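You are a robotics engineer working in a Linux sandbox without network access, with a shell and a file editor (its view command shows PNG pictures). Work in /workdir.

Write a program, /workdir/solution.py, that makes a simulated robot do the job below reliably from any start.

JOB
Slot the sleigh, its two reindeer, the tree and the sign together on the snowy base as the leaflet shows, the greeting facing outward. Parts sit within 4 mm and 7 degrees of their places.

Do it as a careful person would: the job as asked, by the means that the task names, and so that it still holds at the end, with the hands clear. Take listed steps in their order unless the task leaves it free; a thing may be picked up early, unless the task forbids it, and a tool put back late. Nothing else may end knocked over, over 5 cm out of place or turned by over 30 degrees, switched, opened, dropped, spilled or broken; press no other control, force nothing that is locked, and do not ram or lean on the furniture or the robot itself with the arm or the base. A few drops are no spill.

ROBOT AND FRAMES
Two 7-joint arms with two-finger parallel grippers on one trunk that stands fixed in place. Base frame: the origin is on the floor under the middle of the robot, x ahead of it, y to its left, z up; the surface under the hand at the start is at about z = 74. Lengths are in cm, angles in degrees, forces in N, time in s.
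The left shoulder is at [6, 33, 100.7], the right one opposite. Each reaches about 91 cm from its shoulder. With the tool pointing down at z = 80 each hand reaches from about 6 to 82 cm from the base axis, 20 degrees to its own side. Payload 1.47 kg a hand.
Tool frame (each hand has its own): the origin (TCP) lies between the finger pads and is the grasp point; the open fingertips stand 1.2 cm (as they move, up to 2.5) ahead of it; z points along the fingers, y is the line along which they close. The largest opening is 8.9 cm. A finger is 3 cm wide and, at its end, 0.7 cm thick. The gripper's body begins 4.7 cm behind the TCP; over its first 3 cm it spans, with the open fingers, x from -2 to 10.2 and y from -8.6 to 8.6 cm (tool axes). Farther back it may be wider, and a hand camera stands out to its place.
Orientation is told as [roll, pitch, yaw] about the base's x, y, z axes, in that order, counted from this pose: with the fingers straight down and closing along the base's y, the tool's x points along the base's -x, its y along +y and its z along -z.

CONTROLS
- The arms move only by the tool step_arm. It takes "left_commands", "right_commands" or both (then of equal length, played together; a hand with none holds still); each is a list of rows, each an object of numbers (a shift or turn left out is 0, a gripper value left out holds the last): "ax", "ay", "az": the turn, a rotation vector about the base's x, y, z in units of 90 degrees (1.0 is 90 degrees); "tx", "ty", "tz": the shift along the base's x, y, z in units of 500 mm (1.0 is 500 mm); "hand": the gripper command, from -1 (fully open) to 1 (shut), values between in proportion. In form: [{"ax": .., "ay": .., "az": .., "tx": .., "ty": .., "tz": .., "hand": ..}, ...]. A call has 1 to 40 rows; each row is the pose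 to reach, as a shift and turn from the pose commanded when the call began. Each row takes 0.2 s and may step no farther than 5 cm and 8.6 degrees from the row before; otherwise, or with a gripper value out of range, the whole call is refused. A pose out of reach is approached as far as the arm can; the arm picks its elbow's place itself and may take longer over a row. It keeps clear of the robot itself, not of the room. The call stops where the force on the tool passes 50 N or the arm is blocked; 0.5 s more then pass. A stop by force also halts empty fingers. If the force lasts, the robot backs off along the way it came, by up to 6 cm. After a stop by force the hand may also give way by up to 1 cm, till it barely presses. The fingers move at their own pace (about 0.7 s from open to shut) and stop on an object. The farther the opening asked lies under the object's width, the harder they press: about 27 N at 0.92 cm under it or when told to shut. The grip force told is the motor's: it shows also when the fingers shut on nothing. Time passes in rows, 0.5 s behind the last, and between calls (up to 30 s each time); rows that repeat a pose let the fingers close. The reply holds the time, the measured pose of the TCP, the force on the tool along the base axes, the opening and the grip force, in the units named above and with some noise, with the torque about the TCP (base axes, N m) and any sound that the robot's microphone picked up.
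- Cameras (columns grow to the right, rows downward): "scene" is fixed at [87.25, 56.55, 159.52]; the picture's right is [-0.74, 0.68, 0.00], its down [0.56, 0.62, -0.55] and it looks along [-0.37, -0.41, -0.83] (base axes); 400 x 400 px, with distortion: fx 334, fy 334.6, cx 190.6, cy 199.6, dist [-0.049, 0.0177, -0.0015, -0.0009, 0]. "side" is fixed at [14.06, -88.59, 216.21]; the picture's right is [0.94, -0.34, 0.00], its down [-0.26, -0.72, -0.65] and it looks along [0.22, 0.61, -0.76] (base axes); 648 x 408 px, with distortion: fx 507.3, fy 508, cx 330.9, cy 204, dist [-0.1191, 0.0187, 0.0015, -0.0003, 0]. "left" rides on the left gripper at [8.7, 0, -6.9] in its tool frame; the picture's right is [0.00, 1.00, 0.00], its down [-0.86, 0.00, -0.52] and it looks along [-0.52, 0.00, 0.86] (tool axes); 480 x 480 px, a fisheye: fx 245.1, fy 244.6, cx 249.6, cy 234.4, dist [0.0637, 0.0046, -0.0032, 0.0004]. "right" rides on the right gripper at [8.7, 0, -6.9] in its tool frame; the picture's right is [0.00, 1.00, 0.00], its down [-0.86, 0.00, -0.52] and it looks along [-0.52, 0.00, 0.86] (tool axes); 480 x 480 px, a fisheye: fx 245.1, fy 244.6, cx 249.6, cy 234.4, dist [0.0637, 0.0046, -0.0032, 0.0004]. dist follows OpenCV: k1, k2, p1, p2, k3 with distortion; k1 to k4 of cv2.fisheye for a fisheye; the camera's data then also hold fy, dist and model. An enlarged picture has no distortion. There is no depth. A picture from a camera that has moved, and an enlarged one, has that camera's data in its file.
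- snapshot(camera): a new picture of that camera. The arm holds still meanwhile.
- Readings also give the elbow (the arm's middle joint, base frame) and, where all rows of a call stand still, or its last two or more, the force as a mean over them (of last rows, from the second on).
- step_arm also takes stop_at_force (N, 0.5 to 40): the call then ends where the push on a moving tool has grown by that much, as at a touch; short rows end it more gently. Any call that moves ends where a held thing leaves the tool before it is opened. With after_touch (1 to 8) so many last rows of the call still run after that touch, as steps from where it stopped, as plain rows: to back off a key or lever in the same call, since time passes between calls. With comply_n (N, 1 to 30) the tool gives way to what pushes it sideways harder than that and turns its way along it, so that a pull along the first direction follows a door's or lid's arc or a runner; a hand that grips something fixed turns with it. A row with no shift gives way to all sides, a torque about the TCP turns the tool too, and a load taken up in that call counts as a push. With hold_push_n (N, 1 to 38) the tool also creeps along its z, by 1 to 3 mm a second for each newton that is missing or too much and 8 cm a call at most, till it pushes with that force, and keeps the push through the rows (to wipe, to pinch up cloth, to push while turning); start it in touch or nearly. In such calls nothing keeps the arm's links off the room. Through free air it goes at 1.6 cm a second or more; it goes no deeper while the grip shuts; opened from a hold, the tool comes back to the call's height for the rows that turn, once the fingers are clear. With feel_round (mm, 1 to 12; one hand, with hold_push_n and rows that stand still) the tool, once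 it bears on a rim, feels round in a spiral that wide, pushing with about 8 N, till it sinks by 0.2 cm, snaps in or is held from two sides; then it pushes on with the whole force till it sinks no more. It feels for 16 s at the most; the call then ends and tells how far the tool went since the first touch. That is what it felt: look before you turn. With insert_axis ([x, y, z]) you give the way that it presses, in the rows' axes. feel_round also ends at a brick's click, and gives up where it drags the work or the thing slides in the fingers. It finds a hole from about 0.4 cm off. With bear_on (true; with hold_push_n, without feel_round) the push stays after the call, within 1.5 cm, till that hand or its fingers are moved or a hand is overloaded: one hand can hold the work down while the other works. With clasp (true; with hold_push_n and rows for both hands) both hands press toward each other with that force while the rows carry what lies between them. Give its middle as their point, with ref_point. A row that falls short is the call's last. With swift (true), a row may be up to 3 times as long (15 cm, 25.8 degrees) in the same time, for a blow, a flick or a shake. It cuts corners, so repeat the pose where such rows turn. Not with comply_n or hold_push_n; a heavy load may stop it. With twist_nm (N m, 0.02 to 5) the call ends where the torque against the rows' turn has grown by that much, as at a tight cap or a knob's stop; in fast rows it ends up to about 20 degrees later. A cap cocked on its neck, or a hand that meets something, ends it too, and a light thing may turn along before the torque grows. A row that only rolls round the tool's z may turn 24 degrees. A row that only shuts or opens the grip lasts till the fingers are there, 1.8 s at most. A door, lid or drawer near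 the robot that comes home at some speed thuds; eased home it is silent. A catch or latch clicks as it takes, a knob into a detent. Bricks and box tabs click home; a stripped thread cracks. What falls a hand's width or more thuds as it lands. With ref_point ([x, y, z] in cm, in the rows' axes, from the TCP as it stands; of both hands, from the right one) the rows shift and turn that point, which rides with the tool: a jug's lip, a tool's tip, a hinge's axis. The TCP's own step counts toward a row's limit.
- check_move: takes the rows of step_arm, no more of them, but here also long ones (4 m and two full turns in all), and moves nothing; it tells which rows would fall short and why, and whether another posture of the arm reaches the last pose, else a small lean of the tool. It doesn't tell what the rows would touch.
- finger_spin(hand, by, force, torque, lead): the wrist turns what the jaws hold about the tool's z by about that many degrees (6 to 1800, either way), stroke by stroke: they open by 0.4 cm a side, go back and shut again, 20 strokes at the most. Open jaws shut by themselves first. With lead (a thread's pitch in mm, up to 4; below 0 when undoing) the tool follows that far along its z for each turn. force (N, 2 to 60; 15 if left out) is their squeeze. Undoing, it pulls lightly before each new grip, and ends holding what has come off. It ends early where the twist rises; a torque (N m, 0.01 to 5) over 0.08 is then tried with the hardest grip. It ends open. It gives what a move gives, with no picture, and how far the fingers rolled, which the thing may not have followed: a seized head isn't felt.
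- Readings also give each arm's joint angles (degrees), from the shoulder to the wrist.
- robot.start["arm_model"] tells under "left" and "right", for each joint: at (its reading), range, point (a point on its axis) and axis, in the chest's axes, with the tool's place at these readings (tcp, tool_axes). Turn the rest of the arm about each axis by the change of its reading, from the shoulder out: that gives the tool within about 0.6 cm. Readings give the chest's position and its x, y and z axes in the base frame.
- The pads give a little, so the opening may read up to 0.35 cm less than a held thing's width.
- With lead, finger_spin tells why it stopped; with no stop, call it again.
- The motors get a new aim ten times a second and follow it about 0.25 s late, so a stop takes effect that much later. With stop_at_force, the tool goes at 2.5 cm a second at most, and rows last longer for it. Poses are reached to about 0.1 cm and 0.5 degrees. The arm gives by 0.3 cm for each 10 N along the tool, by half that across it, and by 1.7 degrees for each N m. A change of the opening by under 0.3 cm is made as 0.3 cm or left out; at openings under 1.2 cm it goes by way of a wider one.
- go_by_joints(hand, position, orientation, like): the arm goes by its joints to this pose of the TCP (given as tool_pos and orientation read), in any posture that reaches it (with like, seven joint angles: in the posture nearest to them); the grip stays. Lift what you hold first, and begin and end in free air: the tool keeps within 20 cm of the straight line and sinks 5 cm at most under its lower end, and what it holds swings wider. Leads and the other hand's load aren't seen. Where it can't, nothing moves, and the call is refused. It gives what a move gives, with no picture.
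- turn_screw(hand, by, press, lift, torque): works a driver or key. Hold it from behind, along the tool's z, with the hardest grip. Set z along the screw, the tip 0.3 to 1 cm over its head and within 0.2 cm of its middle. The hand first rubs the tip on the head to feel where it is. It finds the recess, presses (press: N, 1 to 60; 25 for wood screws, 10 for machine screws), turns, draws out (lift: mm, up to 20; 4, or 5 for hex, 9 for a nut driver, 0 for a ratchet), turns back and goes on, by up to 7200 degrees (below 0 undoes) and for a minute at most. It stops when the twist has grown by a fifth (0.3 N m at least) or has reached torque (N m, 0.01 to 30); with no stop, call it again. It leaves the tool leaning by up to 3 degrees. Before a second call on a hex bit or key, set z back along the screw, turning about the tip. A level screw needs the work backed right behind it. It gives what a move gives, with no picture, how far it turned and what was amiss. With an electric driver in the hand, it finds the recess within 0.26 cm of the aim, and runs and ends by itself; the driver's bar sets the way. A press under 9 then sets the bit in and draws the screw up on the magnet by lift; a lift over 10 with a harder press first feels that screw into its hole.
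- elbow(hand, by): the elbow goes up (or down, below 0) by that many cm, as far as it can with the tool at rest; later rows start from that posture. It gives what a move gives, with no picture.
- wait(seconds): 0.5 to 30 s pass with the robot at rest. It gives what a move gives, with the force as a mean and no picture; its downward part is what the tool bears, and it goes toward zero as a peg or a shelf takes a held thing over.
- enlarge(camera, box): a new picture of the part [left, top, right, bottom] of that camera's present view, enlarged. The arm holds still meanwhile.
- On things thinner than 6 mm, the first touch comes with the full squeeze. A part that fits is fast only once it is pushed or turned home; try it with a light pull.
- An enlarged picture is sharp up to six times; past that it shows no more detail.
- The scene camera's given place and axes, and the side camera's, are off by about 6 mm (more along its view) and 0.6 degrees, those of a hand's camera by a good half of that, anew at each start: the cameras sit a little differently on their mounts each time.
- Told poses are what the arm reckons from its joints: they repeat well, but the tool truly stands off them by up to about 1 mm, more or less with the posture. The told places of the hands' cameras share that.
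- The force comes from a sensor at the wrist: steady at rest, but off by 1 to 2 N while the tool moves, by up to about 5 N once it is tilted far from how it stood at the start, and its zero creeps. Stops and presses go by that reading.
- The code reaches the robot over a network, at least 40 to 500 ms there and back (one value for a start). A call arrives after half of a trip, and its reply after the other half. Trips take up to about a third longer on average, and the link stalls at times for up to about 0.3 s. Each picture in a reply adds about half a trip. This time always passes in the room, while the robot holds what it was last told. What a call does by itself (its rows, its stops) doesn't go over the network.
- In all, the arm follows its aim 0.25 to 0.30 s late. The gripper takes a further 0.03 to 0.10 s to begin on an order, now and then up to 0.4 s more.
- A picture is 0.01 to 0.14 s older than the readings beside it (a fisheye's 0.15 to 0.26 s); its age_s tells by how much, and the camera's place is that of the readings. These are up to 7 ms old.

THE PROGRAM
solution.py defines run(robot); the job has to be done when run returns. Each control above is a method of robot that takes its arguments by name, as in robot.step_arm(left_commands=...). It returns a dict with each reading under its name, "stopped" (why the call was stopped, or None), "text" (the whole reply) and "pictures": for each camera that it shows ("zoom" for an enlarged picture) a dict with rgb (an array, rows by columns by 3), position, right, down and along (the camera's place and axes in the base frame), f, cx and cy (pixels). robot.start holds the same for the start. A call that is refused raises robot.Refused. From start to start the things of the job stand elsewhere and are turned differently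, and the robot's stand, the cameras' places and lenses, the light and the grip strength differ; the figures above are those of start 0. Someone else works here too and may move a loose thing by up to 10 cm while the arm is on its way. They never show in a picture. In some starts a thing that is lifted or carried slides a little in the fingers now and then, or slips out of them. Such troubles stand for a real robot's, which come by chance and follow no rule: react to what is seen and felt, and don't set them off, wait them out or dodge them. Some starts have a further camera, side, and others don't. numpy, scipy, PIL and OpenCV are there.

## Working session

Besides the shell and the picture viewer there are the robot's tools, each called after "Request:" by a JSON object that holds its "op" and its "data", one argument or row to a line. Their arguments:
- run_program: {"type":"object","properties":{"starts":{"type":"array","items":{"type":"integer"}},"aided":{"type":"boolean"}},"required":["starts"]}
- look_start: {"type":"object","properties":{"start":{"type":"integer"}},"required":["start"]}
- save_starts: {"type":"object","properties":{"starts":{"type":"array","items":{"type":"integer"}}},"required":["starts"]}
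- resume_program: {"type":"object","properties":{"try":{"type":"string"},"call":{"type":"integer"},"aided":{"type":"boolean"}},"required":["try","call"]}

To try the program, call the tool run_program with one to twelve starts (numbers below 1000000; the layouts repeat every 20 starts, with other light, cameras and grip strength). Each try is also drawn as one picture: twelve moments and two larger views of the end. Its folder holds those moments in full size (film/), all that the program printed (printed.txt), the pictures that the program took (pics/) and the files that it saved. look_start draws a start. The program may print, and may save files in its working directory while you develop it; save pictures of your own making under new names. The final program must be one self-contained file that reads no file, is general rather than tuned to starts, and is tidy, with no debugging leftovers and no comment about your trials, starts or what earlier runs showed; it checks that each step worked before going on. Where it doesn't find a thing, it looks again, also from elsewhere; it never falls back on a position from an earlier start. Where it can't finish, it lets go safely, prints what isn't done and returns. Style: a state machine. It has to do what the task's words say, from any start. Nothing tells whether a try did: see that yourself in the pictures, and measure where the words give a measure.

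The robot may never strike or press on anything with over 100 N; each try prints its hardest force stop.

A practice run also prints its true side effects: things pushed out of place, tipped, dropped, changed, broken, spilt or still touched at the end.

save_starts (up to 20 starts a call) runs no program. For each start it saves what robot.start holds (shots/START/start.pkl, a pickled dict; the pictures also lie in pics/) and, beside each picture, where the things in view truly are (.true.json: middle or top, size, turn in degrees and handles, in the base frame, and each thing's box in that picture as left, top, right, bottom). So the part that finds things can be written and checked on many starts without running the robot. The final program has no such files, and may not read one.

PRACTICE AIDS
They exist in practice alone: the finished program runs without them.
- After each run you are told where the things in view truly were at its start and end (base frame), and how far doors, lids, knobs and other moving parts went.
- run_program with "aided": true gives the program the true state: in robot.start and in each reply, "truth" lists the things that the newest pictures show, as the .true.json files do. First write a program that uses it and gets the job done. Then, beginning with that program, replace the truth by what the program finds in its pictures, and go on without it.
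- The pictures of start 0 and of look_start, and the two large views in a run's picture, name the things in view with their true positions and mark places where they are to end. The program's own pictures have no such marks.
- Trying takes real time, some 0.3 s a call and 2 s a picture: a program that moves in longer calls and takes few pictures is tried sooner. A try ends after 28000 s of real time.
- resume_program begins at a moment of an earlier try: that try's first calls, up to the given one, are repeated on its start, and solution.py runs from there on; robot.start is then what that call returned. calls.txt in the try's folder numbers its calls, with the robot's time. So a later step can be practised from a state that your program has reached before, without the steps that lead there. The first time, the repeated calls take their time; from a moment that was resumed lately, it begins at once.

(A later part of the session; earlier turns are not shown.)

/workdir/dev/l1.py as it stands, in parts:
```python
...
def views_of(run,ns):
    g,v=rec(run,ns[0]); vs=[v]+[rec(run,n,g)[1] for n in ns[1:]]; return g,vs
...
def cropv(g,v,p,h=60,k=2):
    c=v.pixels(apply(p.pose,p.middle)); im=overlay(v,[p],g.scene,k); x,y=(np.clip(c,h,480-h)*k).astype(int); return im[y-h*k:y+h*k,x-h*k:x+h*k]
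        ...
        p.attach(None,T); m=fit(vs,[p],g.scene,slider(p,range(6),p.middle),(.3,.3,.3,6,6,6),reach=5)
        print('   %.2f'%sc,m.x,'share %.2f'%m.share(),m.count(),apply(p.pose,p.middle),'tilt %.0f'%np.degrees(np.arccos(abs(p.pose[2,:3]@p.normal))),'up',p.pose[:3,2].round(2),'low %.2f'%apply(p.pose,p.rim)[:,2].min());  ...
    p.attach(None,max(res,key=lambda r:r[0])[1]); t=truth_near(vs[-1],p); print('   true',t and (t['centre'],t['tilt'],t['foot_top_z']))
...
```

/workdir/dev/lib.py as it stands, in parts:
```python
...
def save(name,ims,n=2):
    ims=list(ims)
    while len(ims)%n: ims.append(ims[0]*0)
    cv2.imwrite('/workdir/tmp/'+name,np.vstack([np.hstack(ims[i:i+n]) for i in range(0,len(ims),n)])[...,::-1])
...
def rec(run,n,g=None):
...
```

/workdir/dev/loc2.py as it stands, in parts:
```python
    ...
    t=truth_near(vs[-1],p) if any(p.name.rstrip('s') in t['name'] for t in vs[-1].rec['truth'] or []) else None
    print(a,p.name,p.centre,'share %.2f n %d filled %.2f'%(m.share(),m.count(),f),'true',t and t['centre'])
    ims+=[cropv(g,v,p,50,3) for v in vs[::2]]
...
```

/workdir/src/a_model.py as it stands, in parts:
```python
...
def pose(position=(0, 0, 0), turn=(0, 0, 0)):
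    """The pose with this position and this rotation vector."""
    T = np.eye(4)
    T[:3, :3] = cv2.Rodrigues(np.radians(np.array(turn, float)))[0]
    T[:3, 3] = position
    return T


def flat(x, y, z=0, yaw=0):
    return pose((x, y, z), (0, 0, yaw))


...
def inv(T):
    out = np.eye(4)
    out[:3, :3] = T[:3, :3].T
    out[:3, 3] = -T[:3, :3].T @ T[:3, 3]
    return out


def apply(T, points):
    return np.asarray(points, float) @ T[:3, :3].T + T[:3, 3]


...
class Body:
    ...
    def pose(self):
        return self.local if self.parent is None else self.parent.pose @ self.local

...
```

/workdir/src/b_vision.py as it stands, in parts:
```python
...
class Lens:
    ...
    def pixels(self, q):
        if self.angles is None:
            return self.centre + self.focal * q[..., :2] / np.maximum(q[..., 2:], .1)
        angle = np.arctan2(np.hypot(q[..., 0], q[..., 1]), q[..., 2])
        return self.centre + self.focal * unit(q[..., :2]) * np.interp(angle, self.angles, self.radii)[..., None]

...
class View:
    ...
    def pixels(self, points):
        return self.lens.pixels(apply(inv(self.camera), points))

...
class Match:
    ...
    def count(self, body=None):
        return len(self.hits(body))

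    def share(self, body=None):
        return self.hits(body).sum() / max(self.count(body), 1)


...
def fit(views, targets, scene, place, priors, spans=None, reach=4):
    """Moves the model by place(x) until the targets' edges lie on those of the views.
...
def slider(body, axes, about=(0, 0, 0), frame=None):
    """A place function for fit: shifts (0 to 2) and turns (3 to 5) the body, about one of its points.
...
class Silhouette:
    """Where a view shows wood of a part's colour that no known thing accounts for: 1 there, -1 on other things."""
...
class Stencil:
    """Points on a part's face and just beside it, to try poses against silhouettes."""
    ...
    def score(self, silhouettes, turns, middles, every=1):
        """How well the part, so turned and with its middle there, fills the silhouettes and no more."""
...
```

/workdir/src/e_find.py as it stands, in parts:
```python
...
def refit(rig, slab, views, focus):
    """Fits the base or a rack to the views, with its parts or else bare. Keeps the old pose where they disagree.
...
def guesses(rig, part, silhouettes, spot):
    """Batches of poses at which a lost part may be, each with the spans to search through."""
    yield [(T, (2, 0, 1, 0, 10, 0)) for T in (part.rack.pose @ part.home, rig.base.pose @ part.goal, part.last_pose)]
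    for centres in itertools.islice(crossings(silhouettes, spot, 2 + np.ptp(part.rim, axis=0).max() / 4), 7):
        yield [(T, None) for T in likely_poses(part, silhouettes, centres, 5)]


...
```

```bash
cd /workdir; export PYTHONDONTWRITEBYTECODE=1 OMP_NUM_THREADS=1; L=runs/027_start71/log.txt; n=$(grep -n "GIVE_UP ('seat" $L | cut -d: -f1); s=$(grep -n "SEEK ('seat" $L | tail -1 | cut -d: -f1); sed -n "$((s-14)),$((s+45))p" $L | cut -c1-210; cat dev/show.py; cat dev/v2.py
```

```text
 486.1    right 35 {'stop_at_force': 5} [30.77  1.43 76.12] tilt 0 j [ 18  18  35 138 -22  29 -55] r-70 w 6.6 F [0.1 0.  0.6]  
 487.6    right 12 {'stop_at_force': 2.5} [30.76  1.43 75.99] tilt 0 j [ 18  18  34 138 -22  29 -55] r-70 w 6.6 F [-0.1 -0.4  0.8]  ['stopped in row 5 (right hand): FORCE; the commanded pose now lies on t']
 488.9    right 1  [30.82  1.53 76.19] tilt 0 j [ 17  18  35 138 -21  29 -55] r-70 w 5.59 F [-1.2 -1.4  6. ]  
 490.5    right 5  [30.79  1.49 77.67] tilt 0 j [ 16  15  37 138 -18  31 -58] r-70 w 5.59 F [-0.1 -0.4  0.2]  
 490.5 CARRY ('seat', 4) #216
 493.7    right 13  [45.26 -3.79 89.84] tilt 0 j [  4  10  34 119  -6  53 -80] r-84 w 5.59 F [-0.1  0.  -0.1]  
 497.3    left 14  [ 57.35  17.11 105.24] tilt 34 j [-28  28  44  78  13  91  73] r74 w 8.84 F [-1.9  0.2  0. ]  
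 497.3    fit refit [78] base x [0.05 0.04 0.05 0.   0.14 0.59] sp [0.   0.   0.01 0.05 0.04 0.03] share 0.94 1165 sup [0.91 0.97 0.96 0.96 0.99 0.99]
 497.3    fit side_view [79] base x [-0.15  0.07 -0.04  0.15  0.37 -0.44] sp [0.04 0.05 0.02 0.07 0.05 0.05] share 0.95 1038 sup [0.96 0.94 0.98 0.94 0.95 0.97]
 497.3    fit fit_slip [79] seat x [-0.05 -0.04 -0.09] sp [0.02 0.01 0.53] share 0.98 137 sup [0.96 0.98 0.97]
 497.3 AIM ('seat', 4) #220
 499.7    right 6  [45.15 -3.73 83.96] tilt 0 j [  6  16  32 122 -11  45 -76] r-84 w 4.21 F [ 0.  -0.5 -0.1] err [-0.5  0.4 21.3] [ 0.4  0.3 -0. ] ['stopped in row 6 (right hand): the held thing left the tool; 
 499.7 TROUBLE the seat slipped out
 499.7 CHOOSE ('seat', 4) #221
 499.7 SEEK ('seat', 4) #221
 503.1    left 14  [ 33.94  50.06 100.98] tilt 0 j [-56 -32  20 137  11  73  48] r58 w 8.84 F [-0.2  0.8  0.1]  
 504.6    right 4  [45.08 -3.74 89.89] tilt 0 j [  4  10  34 119  -6  54 -80] r-84 w 4.52 F [-0.4 -0.4  0.6]  
 510.4    right 26  [45.36 -4.29 92.6 ] tilt 0 j [ 15   6  22 117  -3  57  72] r70 w 8.89 F [-0.4 -0.2  0.3]  
 512.7    right 8  [45.37 -4.5  93.21] tilt 0 j [ 17   5  20 117  -2  58 111] r108 w 8.89 F [-0.4  0.   0.3]  
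 516.5    right 15  [45.98 -3.68 93.19] tilt 0 j [ 14   8  24 114  -4  59  37] r34 w 8.89 F [-0.2 -0.4  0.1]  
 520.1    right 14  [45.42 -3.04 93.2 ] tilt 0 j [ 10   8  28 115  -4  59 -31] r-34 w 8.89 F [-0.2  0.1  0.4]  
 523.9    right 15  [44.52 -3.28 93.19] tilt 0 j [   6    6   32  117   -4   58 -106] r-108 w 8.89 F [-0.3 -0.1  0.6]  
 523.9    fit refit [80, 81, 82, 83] base x [-0.02 -0.   -0.03 -0.05  0.16 -0.05] sp [0.   0.   0.01 0.04 0.02 0.02] share 0.90 4734 sup [0.9  0.93 0.93 0.96 0.97 0.97]
 523.9    fit knocked_off [80, 81, 82, 83] base x [-0.  0.] sp [0. 0.] share 0.90 4717 sup [0.89 0.93]
 523.9    fit locate [80, 81, 82, 83] seat x [-0.45 -0.01 -0.78 -1.26  6.37 -1.31] sp [0.26 0.2  0.21 3.89 0.93 3.44] share 0.16 209 sup [0.32 0.01 0.2  0.01 0.18 0.02]
 523.9    fit locate [80, 81, 82, 83] seat x [ -0.07  -0.03  -1.1    4.51 -14.23  -0.78] sp [0.01 0.03 0.03 1.25 0.6  0.44] share 0.50 526 sup [0.6  0.26 0.5  0.34 0.63 0.41]
 523.9    fit locate [80, 81, 82, 83] seat x [ 1.6  -0.02 -1.14  0.8  -2.58 -0.55] sp [0.01 0.01 0.02 0.59 0.62 0.26] share 0.37 984 sup [0.2  0.58 0.49 0.65 0.42 0.42]
 523.9    fit locate [80, 81, 82, 83] seat x [ 0.21 -0.27 -0.21 -5.83 -2.17  5.11] sp [0.01 0.03 0.02 0.31 0.62 0.63] share 0.56 506 sup [0.46 0.69 0.59 0.65 0.43 0.55]
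 523.9    fit locate [80, 81, 82, 83] seat x [ 0.16 -0.23 -0.14 -2.45 -4.16  3.58] sp [0.02 0.02 0.02 0.27 0.57 0.63] share 0.60 530 sup [0.48 0.77 0.62 0.69 0.45 0.43]
 523.9    fit locate [80, 81, 82, 83] seat x [ 0.36 -0.17 -0.14 -4.01 -4.94  0.74] sp [0.03 0.02 0.02 0.62 0.33 0.55] share 0.67 332 sup [0.84 0.39 0.7  0.55 0.69 0.49]
 523.9    fit locate [80, 81, 82, 83] seat x [ 0.46 -0.13  0.14  9.51  2.68  0.73] sp [0.04 0.02 0.06 0.9  1.07 0.73] share 0.65 344 sup [0.83 0.48 0.7  0.57 0.68 0.56]
 523.9    fit locate [80, 81, 82, 83] seat x [ 0.85 -0.17 -0.02  3.6   8.99 -2.27] sp [0.05 0.02 0.07 0.86 1.46 0.89] share 0.56 267 sup [0.66 0.5  0.59 0.55 0.62 0.51]
 535.0    right 27  [35.44 -4.19 93.21] tilt 0 j [  3 -12  40 132   9  57  49] r56 w 8.89 F [ 0.1 -0.2  0.5]  
 537.6    right 10  [32.55 -4.52 93.21] tilt 0 j [ -1 -19  46 136  16  58  96] r108 w 8.89 F [-0.2 -0.1  0.2]  
 541.5    right 15  [32.88 -3.6  93.18] tilt 0 j [ 10 -14  36 135  10  57  26] r34 w 8.89 F [-0.3 -0.2  0.1]  
 545.1    right 14  [32.29 -2.98 93.2 ] tilt 0 j [ 20 -12  28 135   7  57 -40] r-34 w 8.89 F [-0.4 -0.1  0.2]  
 548.9    right 15  [31.44 -3.48 93.2 ] tilt 0 j [  29  -14   19  137    5   56 -114] r-109 w 8.89 F [-0.2 -0.1  0.4]  
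 548.9    fit refit [84, 85, 86, 87] base x [0.02 0.04 0.06 0.01 0.14 0.02] sp [0.01 0.01 0.01 0.04 0.04 0.02] share 0.86 3497 sup [0.72 0.9  0.82 0.89 0.87 0.86]
 548.9    fit knocked_off [84, 85, 86, 87] base x [0. 0.] sp [0. 0.] share 0.86 3492 sup [0.72 0.9 ]
 548.9    fit locate [84, 85, 86, 87] seat x [-0.35  0.03 -0.55 -0.71 -2.79  0.13] sp [0.24 0.26 0.23 4.53 4.56 4.74] share 0.11 232 sup [0.21 0.02 0.11 0.01 0.09 0.02]
 548.9    fit locate [84, 85, 86, 87] seat x [-0.46  0.06  0.72  0.09  4.37  0.24] sp [0.01 0.01 0.02 0.47 0.38 0.22] share 0.53 867 sup [0.44 0.66 0.62 0.72 0.59 0.51]
 548.9    fit locate [84, 85, 86, 87] seat x [-0.43  0.04 -1.33  0.14  3.57 -0.06] sp [0.01 0.01 0.02 0.38 0.35 0.21] share 0.50 883 sup [0.37 0.67 0.59 0.74 0.53 0.5 ]
 548.9    fit locate [84, 85, 86, 87] seat x [ 0.3   0.25  0.59  6.53 -2.77 -1.04] sp [0.04 0.03 0.15 1.84 3.39 0.82] share 0.26 195 sup [0.25 0.31 0.16 0.13 0.23 0.23]
 548.9    fit locate [84, 85, 86, 87] seat x [ 0.38  0.1   0.72  1.36 -0.87 -3.93] sp [0.14 0.02 0.1  2.56 4.6  1.4 ] share 0.23 169 sup [0.18 0.34 0.25 0.41 0.27 0.37]
 548.9    fit locate [84, 85, 86, 87] seat x [ 0.07  0.34  0.93  0.82  1.71 -3.55] sp [0.02 0.02 0.07 1.56 2.38 0.6 ] share 0.37 332 sup [0.29 0.52 0.33 0.45 0.31 0.27]
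 548.9    fit locate [84, 85, 86, 87] seat x [-0.34  0.07 -0.72 -4.6  -4.62 -4.99] sp [0.04 0.02 0.05 0.83 0.53 0.5 ] share 0.64 256 sup [0.73 0.76 0.85 0.8  0.88 0.75]
 548.9    fit locate [84, 85, 86, 87] seat x [ 0.07 -0.04 -0.33  9.12 -2.26 -6.65] sp [0.01 0.02 0.1  1.83 2.31 0.37] share 0.62 178 sup [0.88 0.54 0.32 0.34 0.32 0.73]
 548.9    fit locate [84, 85, 86, 87] seat x [-0.1   0.03 -0.09  2.74  1.49 -7.38] sp [0.03 0.04 0.11 3.06 2.73 0.97] share 0.51 204 sup [0.65 0.25 0.49 0.45 0.68 0.6 ]
 548.9    fit locate [84, 85, 86, 87] seat x [  0.88   0.04   0.96   2.58 -19.69  -6.37] sp [0.06 0.02 0.06 1.44 1.73 0.76] share 0.61 267 sup [0.7  0.78 0.78 0.81 0.85 0.68]
 548.9    fit locate [84, 85, 86, 87] seat x [-0.23 -0.01 -0.05  1.72  0.53  2.45] sp [0.03 0.04 0.11 3.35 2.71 1.07] share 0.55 191 sup [0.67 0.29 0.55 0.51 0.7  0.65]
 548.9    fit locate [84, 85, 86, 87] seat x [ 0.04 -0.12  0.6  -7.99 -1.28 -3.02] sp [0.02 0.03 0.09 1.79 2.4  0.66] share 0.52 284 sup [0.51 0.49 0.31 0.44 0.42 0.6 ]
 548.9    fit locate [84, 85, 86, 87] seat x [-0.29 -0.23  0.06  3.87 -2.15  7.99] sp [0.03 0.04 0.11 2.86 2.65 1.04] share 0.53 196 sup [0.73 0.22 0.54 0.5  0.75 0.48]
 562.6    right 26  [ 33.02 -32.64  98.07] tilt 0 j [-17 -43  14 150  10  73 -13] r-2 w 8.89 F [ 0.  -0.3  0.3]  
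 566.7    right 17  [ 33.96 -50.05 100.99] tilt 0 j [-52 -31  17 137   9  73  50] r58 w 8.89 F [-0.2 -0.4  0.3]  
 570.3    left 15  [45.28  9.97 93.32] tilt 0 j [-61 -16  87 123  19  60  94] r108 w 8.84 F [-0.1  0.9  0.1]  
 574.1    left 15  [45.91  9.3  93.19] tilt 0 j [-72  -6 102 121   7  58  29] r34 w 8.84 F [-0.1  0.8  0. ]  
 577.8    left 14  [45.53  8.51 93.21] tilt 0 j [-76  -4 107 121   5  58 -38] r-34 w 8.84 F [-0.4  0.8  0.2]  
 581.6    left 15  [44.58  8.74 93.19] tilt 0 j [ -80    2  112  124   -2   57 -108] r-109 w 8.84 F [-0.2  0.8  0. ]  
 581.6    fit refit [88, 89, 90, 91] base x [ 0.04 -0.03 -0.09 -0.02  0.16 -0.57] sp [0.   0.   0.01 0.03 0.03 0.02] share 0.91 4345 sup [0.88 0.93 0.94 0.94 0.95 0.92]
 581.6    fit knocked_off [88, 89, 90, 91] base x [ 0. -0.] sp [0. 0.] share 0.91 4330 sup [0.88 0.93]
from lib import *
run=sys.argv[1]; raw='raw' in sys.argv; ims=[]; ns=[a for a in sys.argv[2:] if a!='raw']
for n in ns:
    g,v=rec(run,int(n)); k=2 if len(ns)<=4 else 1
    im=cv2.resize(v.rgb,None,fx=k,fy=k,interpolation=cv2.INTER_CUBIC) if raw else overlay(v,g.scene,g.scene,k)
    cv2.putText(im,'%s %s %s'%(n,v.rec['state'],v.rec['part']),(5,18),0,.6,(255,0,255),2); ims.append(im)
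save('s.png',ims,min(len(ims),2 if len(ns)<=4 else 4))
# crops round the current part:  v2.py h run:n ...
from l1 import *
ims=[]; h=int(sys.argv[1])
for a in sys.argv[2:]:
    run,n=a.split(':'); g,v=rec(run,int(n)); p=g.parts[v.rec['part']]
    ims.append(cv2.resize(cropv(g,v,p,h,max(2,240//h)),(480,480)))
save('s.png',ims,min(4,len(ims)))
```

```bash
cd /workdir/dev; export PYTHONDONTWRITEBYTECODE=1 OMP_NUM_THREADS=1; cat > rawc.py <<'Q'
# raw crops round a point:  rawc.py run h x y z n...
from l1 import *
run,h=sys.argv[1],int(sys.argv[2]); c0=np.array(sys.argv[3:6],float); ims=[]
for n in sys.argv[6:]:
    g,v=rec(run,int(n)); c=v.pixels(c0); x,y=np.clip(c,h,480-h).astype(int)
    im=cv2.resize(((v.rgb[y-h:y+h,x-h:x+h]/255.)**.8*255).astype(np.uint8),(360,360),interpolation=cv2.INTER_CUBIC); cv2.putText(im,n,(5,18),0,.6,(255,0,255),2); ims.append(im)
save('s.png',ims,min(4,len(ims)))
Q
python rawc.py 027_start71 100 45.2 -3.8 78 80 81 82 83 84 86 88 90; sed -n '/^class Silhouette/,$p' ../src/b_vision.py
```

```text
class Silhouette:
    """Where a view shows wood of a part's colour that no known thing accounts for: 1 there, -1 on other things."""

    def __init__(self, view, part, scene):
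        self.view, self.eye = view, view.camera[:3, 3]
        size = view.image.shape[1::-1]
        bodies = [body for body in scene if body is not part] + view.hands
        pixels = np.dstack(np.meshgrid(*(np.arange(.5, n, 2) for n in size)))
        depth, owner = (a.reshape(pixels.shape[:2]) for a in view.cast(pixels.reshape(-1, 2), bodies)[::2])
        self.depth = cv2.resize(depth.astype(np.float32), size, interpolation=cv2.INTER_NEAREST)
        taken = np.isin(owner, [k for k, body in enumerate(bodies) if isinstance(body, Part) or body in view.hands])
        taken = cv2.dilate(cv2.resize(taken.astype(np.uint8), size), np.ones((5, 5))) > 0
        wanted = PALETTE[part.plate.face]
        chroma, way = view.image[..., 1:] / (view.image[..., :1] + .04), unit(wanted[1:])
        strength = (chroma @ way - .5 * abs(chroma @ [way[1], -way[0]])) * wanted[0] / np.linalg.norm(wanted[1:])
        if part.plate.face == SHADE['tan']:
            strength = np.maximum(strength, 4 * chroma[..., 1]) + 28 * view.glare * (view.image[..., 2] - .012).clip(0, .045)
        evidence = np.clip((strength - .38) * 6, -1, 1)
        self.evidence = np.where(taken, np.minimum(evidence, 0), evidence).astype(np.float32)
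        count, _, stats, middles = cv2.connectedComponentsWithStats((self.evidence > .2).astype(np.uint8))
        largest = 1.5 * np.linalg.norm(part.plate.hi - part.plate.lo) * view.lens.focal[0] / (self.eye[2] - 80)
        blobs = [k for k in range(1, count) if stats[k, 4] > 25 and stats[k, 2:4].max() < largest]
        blobs = sorted(blobs, key=lambda k: -stats[k, 4])[:16]
        self.rays = view.lens.rays(middles[blobs].reshape(-1, 2)) @ view.camera[:3, :3].T

    def shows(self, points):
        """The evidence at these points, which is 0 where they are hidden."""
        pixels = self.view.pixels(points).astype(np.float32)
        evidence, depth = (cv2.remap(layer, pixels, None, cv2.INTER_LINEAR) for layer in (self.evidence, self.depth))
        return np.where(depth > np.linalg.norm(points - self.eye, axis=-1) - .5, evidence, 0)


def crossings(silhouettes, spot, radius):
    """Groups of points over the table where the rays to blobs in two views meet; dense ones near the spot come first."""
    points = []
    for one, two in itertools.combinations(silhouettes, 2):
        for a, b in itertools.product(one.rays, two.rays):
            s, t = np.linalg.lstsq(np.c_[a, -b], two.eye - one.eye, rcond=None)[0]
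            p, q = one.eye + s * a, two.eye + t * b
            if np.linalg.norm(p - q) < 1.5 and TABLE_Z - 1 < p[2] < TABLE_Z + 14:
                points.append((p + q) / 2)
    points = np.array(points)
    while len(points):
        gaps = np.linalg.norm(points[:, None] - points, axis=2)
        merits = np.minimum((gaps < 1.5).sum(1), 6) - np.linalg.norm(points - spot, axis=1) / 6
        group = gaps[merits.argmax()] < radius
        yield points[group]
        points = points[~group]


class Stencil:
    """Points on a part's face and just beside it, to try poses against silhouettes."""

    def __init__(self, part):
        plate = part.plate
        points = plate.grid(.1, .5)
        inside = plate.covers(points[:, :2])
        close = np.any([plate.covers(points[:, :2] + step) for step in oblong(0, 0, .7, .7)], 0)
        chance = np.random.default_rng(0)
        self.face, self.halo = (apply(plate.frame, chance.choice(points[chosen], 120)) for chosen in (inside, close & ~inside))
        self.middle, self.normal = self.face.mean(0), part.normal

    def score(self, silhouettes, turns, middles, every=1):
        """How well the part, so turned and with its middle there, fills the silhouettes and no more."""
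        points = np.vstack([self.face[::every], self.halo[::every]]) - self.middle
        points, normals, total = np.einsum('nij,pj->npi', turns, points) + middles[:, None], turns @ self.normal, 0
        for silhouette in silhouettes:
            facing = (unit(silhouette.eye - middles) * normals).sum(1)
            face, halo = np.split(silhouette.shows(points + (np.sign(facing)[:, None] * normals * PLY / 2)[:, None]), 2, 1)
            total = total + abs(facing) * (face.mean(1) - halo.clip(0).mean(1))
        return total


def likely_poses(part, silhouettes, centres, count):
    """The poses, well apart and about these centres, at which the part best fills the silhouettes."""
    stencil, chance, tries = Stencil(part), np.random.default_rng(1), 16000
    tips = chance.normal(size=(tries, 3)) * [1, 1, 0] * chance.choice([.1, .4, 1], (tries, 1))
    tips += np.pi * chance.integers(2, size=(tries, 1)) * [1, 0, 0]
    turns = Rotation.from_rotvec(chance.uniform(-np.pi, np.pi, (tries, 1)) * [0, 0, 1])
    turns = (turns * Rotation.from_rotvec(tips) * Rotation.from_rotvec(chance.uniform(-np.pi, np.pi, (tries, 1)) * [0, 0, 1]))
    turns = turns.as_matrix() @ part.plate.frame[:3, :3].T
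    offsets = (chance.choice(stencil.face, tries) - stencil.middle) * chance.choice([0, 0, .3, .7], (tries, 1))
    middles = chance.choice(centres, tries) + np.einsum('nij,nj->ni', turns, offsets)
    scores = stencil.score(silhouettes, turns, middles, 3)
    for kept, scale in zip((300, 300, 300, 120, 120, 60, 60, 60, 30, 30, 30, 30), np.geomspace(1, .1, 12)):
        best = np.argsort(-scores)[:kept]
        noise = chance.normal(size=(kept, 24, 6)) * scale * [.45, .45, .45, .2, .2, .2] * (np.arange(24) > 0)[:, None]
        turns = Rotation.from_rotvec(noise[..., 3:].reshape(-1, 3)).as_matrix() @ np.repeat(turns[best], 24, 0)
        middles = (middles[best, None] + noise[..., :3]).reshape(-1, 3)
        scores = stencil.score(silhouettes, turns, middles, 1 if kept < 100 else 2)
        winners = scores.reshape(kept, 24).argmax(1) + 24 * np.arange(kept)
        turns, middles, scores = turns[winners], middles[winners], scores[winners]
    poses = []
    for k in np.argsort(-scores):
        T = pose(middles[k] - turns[k] @ stencil.middle)
        T[:3, :3] = turns[k]
        if scores[k] > 0 and all(abs(apply(T, stencil.face) - apply(other, stencil.face)).max() > .6 for other in poses):
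            poses.append(T)
    return poses[:count]
```

View /workdir/tmp/s.png

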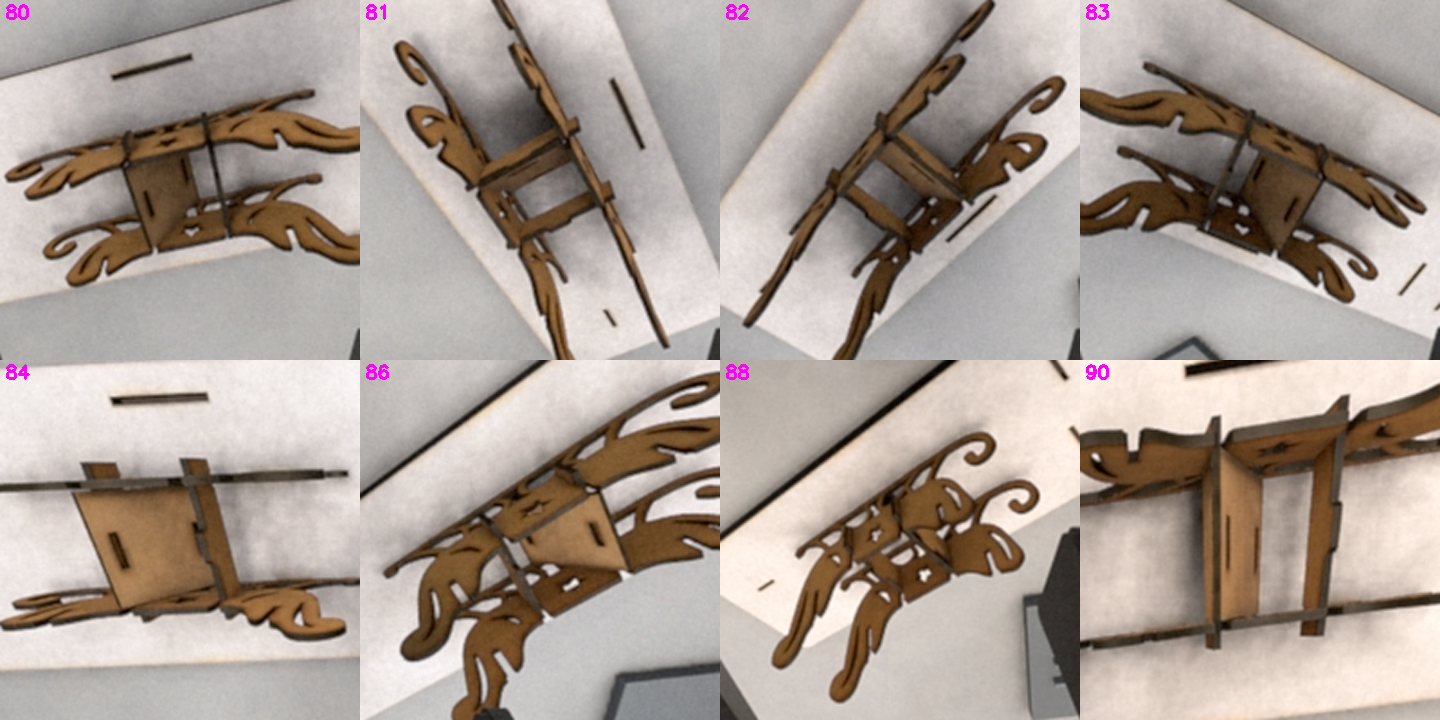

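```bash
cd /workdir/dev; export PYTHONDONTWRITEBYTECODE=1 OMP_NUM_THREADS=1; cat > d8.py <<'Q'
from l1 import *
g,vs=views_of('027_start71',range(80,84)); p=g.parts[4]; spot=np.array([45.15,-3.7,76]); p.last_pose=flat(45.15,-3.7,82,30); p.parent=p.local=None
refit(g,g.base,vs,spot)
sil=[Silhouette(v,p,g.scene) for v in vs]; st=Stencil(p); res=[]
def rep(tag,T,spans=None):
    p.local=T; m=fit(vs,[p],g.scene,slider(p,range(6),p.middle),(.4,.3,.4,6,6,6),spans,5)
    f=st.score(sil,p.pose[None,:3,:3],apply(p.pose,st.middle)[None])[0]; L=inv(g.base.pose)@p.pose
    print(tag,'share %.2f'%m.share(),m.count(),'filled %.2f'%f,L[:3,3],'n',L[:3,2],'x',L[:3,0]); res.append((m.share()+f/4,p.pose))
for k,b in enumerate(guesses(g,p,sil,spot)):
    for T,sp in b: rep(k,T,sp)
for a in (50,60,70):
  for x in (-2.2,-1.8,-1.4):
    rep('man',g.base.pose@pose((x,0,2.8*np.sin(np.radians(a))+.1),(0,-a,0)))
p.local=max(res,key=lambda r:r[0])[1]
ims=[cropv(g,v,p,60,3) for v in vs]
for s,v in zip(sil,vs):
    x,y=np.clip(v.pixels(p.centre),60,420).astype(int); e=((s.evidence[y-60:y+60,x-60:x+60]+1)*127).astype(np.uint8); ims.append(cv2.cvtColor(cv2.resize(e,(360,360)),cv2.COLOR_GRAY2RGB))
save('s.png',ims,4)
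Q
python d8.py; sed -n '/^class View/,/^class Match/p' ../src/b_vision.py
```

```text
0 share 0.16 209 filled -0.64 [ -2.319 -25.97   -0.066] n [-0.035 -0.107  0.994] x [-0.499 -0.86  -0.111]
0 share 0.50 537 filled -0.77 [-2.492 -0.034  3.076] n [-0.244 -0.076  0.967] x [ 0.97  -0.023  0.243]
0 share 0.36 992 filled -0.95 [-0.861  0.042  5.262] n [-0.066 -0.018  0.998] x [ 0.998 -0.012  0.066]
1 share 0.60 531 filled 0.43 [-1.318  0.069  1.837] n [-0.739 -0.062  0.67 ] x [-0.007 -0.995 -0.1  ]
1 share 0.66 337 filled 0.25 [-1.645 -0.264  1.415] n [ 0.742  0.058 -0.668] x [ 0.67  -0.081  0.738]
1 share 0.54 515 filled 0.43 [-1.337 -0.054  1.893] n [ 0.733 -0.161 -0.661] x [ 0.049  0.982 -0.185]
1 share 0.59 292 filled 0.36 [-1.458  0.485  1.232] n [-0.798  0.051  0.6  ] x [0.603 0.066 0.795]
1 share 0.42 533 filled 0.34 [-1.598  0.003  2.282] n [-0.861 -0.108  0.497] x [-0.112 -0.913 -0.393]
man share 0.88 577 filled 0.26 [-1.515  0.238  2.588] n [-0.879 -0.018  0.477] x [ 0.477 -0.035  0.878]
man share 0.87 585 filled 0.26 [-1.513  0.213  2.569] n [-0.879 -0.015  0.476] x [ 0.476 -0.031  0.879]
man share 0.71 328 filled 0.20 [-1.642 -0.095  1.433] n [-0.744 -0.052  0.666] x [ 0.668 -0.066  0.741]
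man share 0.14 571 filled -0.15 [-2.271  0.003  2.65 ] n [-0.875 -0.025  0.483] x [0.483 0.009 0.876]
man share 0.87 584 filled 0.26 [-1.514  0.219  2.571] n [-0.879 -0.012  0.476] x [ 0.476 -0.026  0.879]
man share 0.88 584 filled 0.26 [-1.512  0.202  2.565] n [-0.88  -0.012  0.476] x [ 0.476 -0.026  0.879]
man share 0.43 438 filled 0.21 [-1.926  0.129  2.871] n [-0.944 -0.066  0.322] x [ 0.326 -0.068  0.943]
man share 0.32 450 filled 0.20 [-1.91   0.085  2.859] n [-0.943 -0.019  0.333] x [ 0.333 -0.056  0.941]
man share 0.88 584 filled 0.26 [-1.513  0.181  2.561] n [-0.88  -0.01   0.475] x [ 0.475 -0.021  0.88 ]
class View:
    """A picture of a hand's camera, as white-balanced brightness and two colour differences."""

    def __init__(self, picture, arm, tool, hands):
        self.arm, self.hands, self.lens = arm, hands, Lens(picture)
        left, _, right = np.linalg.svd(np.c_[picture['right'], picture['down'], picture['along']])
        self.told = np.eye(4)
        self.told[:3, :3] = left @ right
        self.told[:3, 3] = tool[:3, 3] + left @ right @ CAMERA_MOUNT[:3, :3].T @ CAMERA_MOUNT[:3, 3]
        rgb = cv2.GaussianBlur(picture['rgb'].astype(np.float32) / 255, (0, 0), .8)
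        some = rgb[::4, ::4].reshape(-1, 3)
        grey = some[(np.ptp(some, axis=1) < .25 * some.max(1)) & (some.min(1) > .15) & (some.max(1) < .97)]
        if len(grey) > 300:
            tint = np.median(grey / grey.mean(1, keepdims=True), 0)
            rgb = rgb / tint
        self.glare = cv2.GaussianBlur((picture['rgb'][..., 0] > 248).astype(np.float32), (0, 0), 1.2).clip(0, .5)
        gain = .7 / np.clip(np.percentile(some.mean(1), 85), .4, 1)
        self.image = (gain * rgb) @ FEATURES.T

    @property
    def camera(self):
        return self.told @ self.arm.mount_error

    def pixels(self, points):
        return self.lens.pixels(apply(inv(self.camera), points))

    def contains(self, pixels, margin=5):
        size = np.array(self.image.shape[1::-1])
        inside = ((pixels > margin) & (pixels < size - 1 - margin)).all(-1)
        if self.lens.angles is not None:
            inside &= np.linalg.norm(pixels - size / 2, axis=-1) < .56 * size[0]
        return inside

    def sample(self, pixels):
        grid = pixels.astype(np.float32)
        return cv2.remap(self.image, grid[..., 0], grid[..., 1], cv2.INTER_LINEAR, borderMode=cv2.BORDER_REPLICATE)

    def cast(self, pixels, bodies):
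        """What each pixel ought to show: its distance, its colour and the index of its body."""
        camera = self.camera
        rays = camera[:3, :3] @ self.lens.rays(pixels).T
        depth = np.full(len(pixels), 1e3)
        colour, owner = np.tile(PALETTE[SHADE['table']], (len(pixels), 1)), np.full(len(pixels), -1)
        for k, body in enumerate(bodies):
            face, side = body.lighting
            for solid in body.solids:
                M = inv(body.pose @ solid.frame)
                origin, ways = apply(M, camera[:3, 3]), M[:3, :3] @ rays + 1e-12
                a, b = (solid.lo - origin)[:, None] / ways, (solid.hi - origin)[:, None] / ways
                near = np.minimum(a, b)
                enter, leave = near.max(0), np.maximum(a, b).min(0)
                hit = np.flatnonzero((enter < leave) & (enter > 0) & (enter < depth))
                where, on_face = enter[hit], near[2, hit] == enter[hit]
                if solid.mask is not None and len(hit):
                    steps = np.linspace(where + 1e-4, leave[hit] - 1e-4, 16).T
                    inside = solid.covers(origin[:2] + steps[..., None] * ways.T[hit, None, :2])
                    first = inside.argmax(1)
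                    where = steps[np.arange(len(hit)), first]
                    keep = inside.any(1) & (where < depth[hit])
                    hit, where, on_face = hit[keep], where[keep], (on_face & (first == 0))[keep]
                depth[hit], owner[hit] = where, k
                colour[hit] = np.where(on_face[:, None], face * PALETTE[solid.face], side * PALETTE[solid.side])
        return depth, colour, owner


class Edges:
    """The rim points of some bodies that a view ought to show, and the colour step at each."""

    def __init__(self, view, targets, scene):
        self.view, self.targets = view, targets
        shapes = [body.solids for body in targets]
        bodies = list(targets) + [body for body in scene + view.hands if not any(body.solids is s for s in shapes)]
        self.owner = np.concatenate([np.full(len(body.rim), k) for k, body in enumerate(targets)])
        self.local = np.vstack([body.rim for body in targets])
        points = self.points()
        tangents = np.vstack([body.tangents @ body.pose[:3, :3].T for body in targets])
        self.pixels = view.pixels(points)
        along = view.pixels(points + .01 * tangents) - self.pixels
        self.normals = unit(along)[:, ::-1] * [1, -1]
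        distance = np.linalg.norm(points - view.camera[:3, 3], axis=1)
        end_on = np.linalg.norm(along, axis=1) * distance < .002 * view.lens.focal[0]
        ahead = view.contains(self.pixels) & ~end_on & (apply(inv(view.camera), points)[:, 2] > 1)
        ahead = np.flatnonzero(ahead)[::1 + ahead.sum() // 2500]
        self.keep(ahead)
        distance = distance[ahead]
        probes = self.pixels + np.array([-2.5, -.8, .8, 2.5])[:, None, None] * self.normals
        depth, colour, owner = (a.reshape(4, len(ahead), *a.shape[1:]) for a in view.cast(probes.reshape(-1, 2), bodies))
        gap = depth[1:3] - distance
        own = ((owner[1:3] == self.owner) & (abs(gap) < .8)).any(0) & (gap.max(0) > -.12) & (gap.min(0) > -.8)
        sharp, wide = colour[2] - colour[1], (colour[2] + colour[3] - colour[0] - colour[1]) / 2
        self.steps = unit(wide)
        self.keep(own & (np.linalg.norm(wide, axis=1) > .15) & ((unit(sharp) * self.steps).sum(1) > .6))

    def __len__(self):
        return len(self.owner)

    def keep(self, chosen):
        for name in ('owner', 'local', 'pixels', 'normals', 'steps'):
            if hasattr(self, name):
                setattr(self, name, getattr(self, name)[chosen])

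    def points(self):
        poses = np.array([body.pose for body in self.targets])[self.owner]
        return np.einsum('nij,nj->ni', poses[:, :3, :3], self.local) + poses[:, :3, 3]

    def shifts(self):
        """How far, in pixels, each point now lies across its edge from where it was traced."""
        return ((self.view.pixels(self.points()) - self.pixels) * self.normals).sum(1)

    def responses(self, reach):
        """How well the picture shows each point's colour step, from -reach to reach pixels across."""
        across = np.arange(-reach - 1, reach + 2)[None, :, None]
        line = self.view.sample(self.pixels[:, None] + across * self.normals[:, None])
        step = line[:, 2:] - line[:, :-2]
        along = np.einsum('nsk,nk->ns', step, self.steps)
        aside = np.sqrt(np.maximum((step ** 2).sum(2) - along ** 2, 0))
        return along - .25 * aside

    def measure(self, reach):
        """The offset of each point's edge in the picture, and whether there is one."""
        response = self.responses(reach + 1)
        before, mid, after = response[:, :-2], response[:, 1:-1], response[:, 2:]
        offsets = np.arange(-reach, reach + 1)
        merit = np.where((mid >= before) & (mid > after), mid, 0) / (1 + (offsets / reach) ** 2)
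        rows, best = np.arange(len(self)), merit.argmax(1)
        a, b, c = before[rows, best], mid[rows, best], after[rows, best]
        found = merit[rows, best] > .018
        return offsets[best] + np.where(found, (a - c) / np.minimum(2 * (a - 2 * b + c), -1e-6), 0), found


class Match:
```

View /workdir/tmp/s.png

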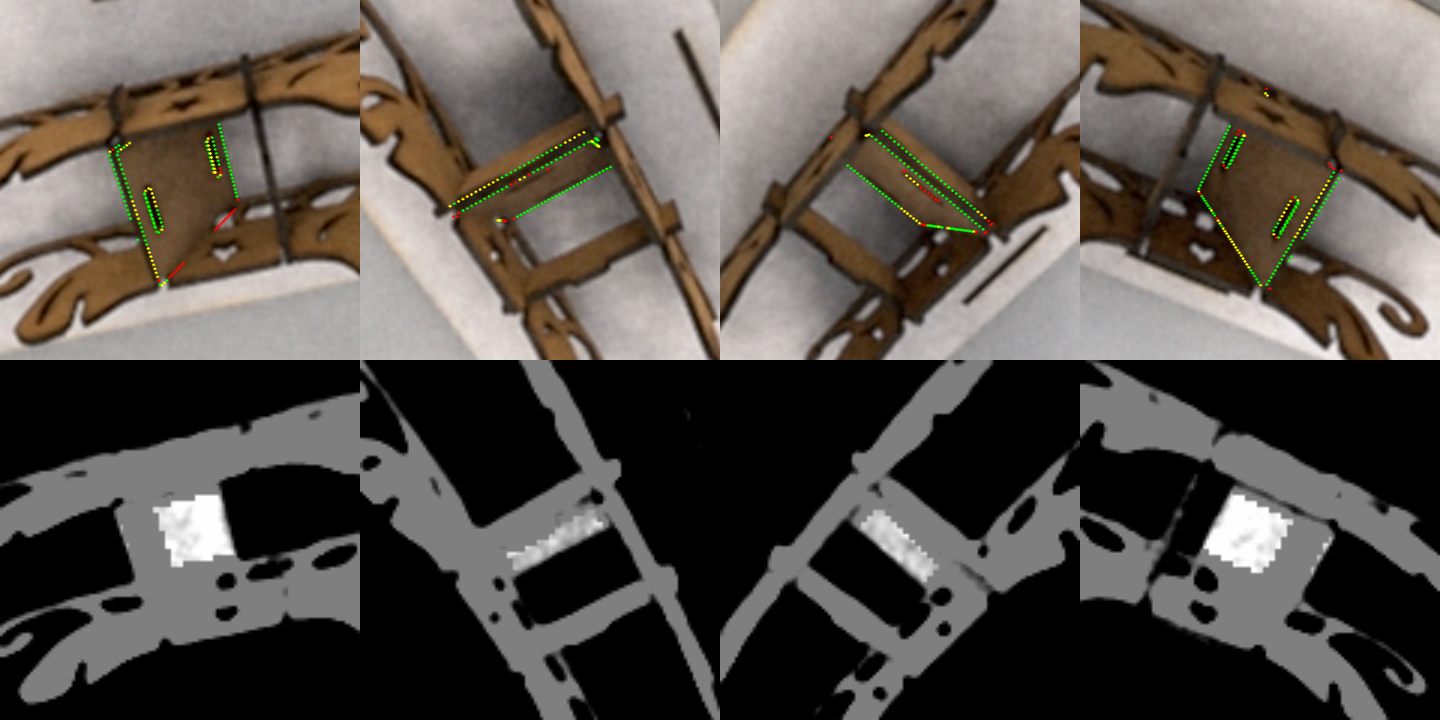

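```bash
cd /workdir/dev; cat loc2.py; cat loc.py; for d in ../runs/02[0-7]*; do echo -n "$d "; grep -c " SEEK" $d/log.txt; done 2>/dev/null | awk '{s+=$2} END{print s}'
```

```text
from l1 import *
ims=[]
for a in sys.argv[1:]:
    run,v0=a.split(':'); v0=int(v0)
    g,vs=views_of(run,range(v0,v0+4)); p=g.parts[vs[0].rec['part']]
    A=sum(np.eye(3)-np.outer(v.camera[:3,2],v.camera[:3,2]) for v in vs); b=sum((np.eye(3)-np.outer(v.camera[:3,2],v.camera[:3,2]))@v.camera[:3,3] for v in vs); spot=np.linalg.solve(A,b)
    p.last_pose=np.eye(4); p.parent=p.local=None
    for s in g.slabs:
        if len(near(apply(s.pose,s.rim),spot,9)): refit(g,s,vs,spot)
    sil=[Silhouette(v,p,g.scene) for v in vs]; st=Stencil(p)
    if not locate(g,p,vs,spot): print(a,'none'); continue
    m=fit(vs,[p],g.scene,slider(p,range(6),p.middle),(.01,)*6); f=st.score(sil,p.pose[None,:3,:3],apply(p.pose,st.middle)[None])[0]
    t=truth_near(vs[-1],p) if any(p.name.rstrip('s') in t['name'] for t in vs[-1].rec['truth'] or []) else None
    print(a,p.name,p.centre,'share %.2f n %d filled %.2f'%(m.share(),m.count(),f),'true',t and t['centre'])
    ims+=[cropv(g,v,p,50,3) for v in vs[::2]]
save('s.png',ims,6)
# re-run locate on all recorded seeks:  python loc.py pattern k n
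from l1 import *
import re
cases=[]
for d in sorted(glob.glob('/workdir/runs/'+sys.argv[1])):
    if not os.path.exists(d+'/log.txt'): continue
    L=open(d+'/log.txt').read().split('\n'); last=None
    for l in L:
        m=re.search(r'fit locate \[(\d+),',l)
        if m and (not cases or cases[-1][:2]!=[os.path.basename(d),int(m.group(1))]): cases.append([os.path.basename(d),int(m.group(1)),None])
        m=re.search(r'   found \[(.*?)\]',l)
        if m and cases: cases[-1][2]=np.array(m.group(1).split(),float)
k,n=map(int,sys.argv[2:4])
for run,v0,old in cases[k::n]:
    g,vs=views_of(run,range(v0,v0+4)); p=g.parts[vs[0].rec['part']]
    A=sum(np.eye(3)-np.outer(v.camera[:3,2],v.camera[:3,2]) for v in vs); b=sum((np.eye(3)-np.outer(v.camera[:3,2],v.camera[:3,2]))@v.camera[:3,3] for v in vs); spot=np.linalg.solve(A,b)
    p.last_pose=np.eye(4); p.parent=p.local=None
    for s in g.slabs:
        if len(near(apply(s.pose,s.rim),spot,9)): refit(g,s,vs,spot)
    t=time.process_time(); ok=locate(g,p,vs,spot); t=time.process_time()-t
    d=None if not ok or old is None else np.linalg.norm(p.centre-old)
    print(run,v0,p.name,'old',old is not None,'new',ok,'d %.2f'%d if d is not None else '',p.centre.round(1) if ok and (d is None or d>.3) else '','%.0fs'%t,flush=True)
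265
```

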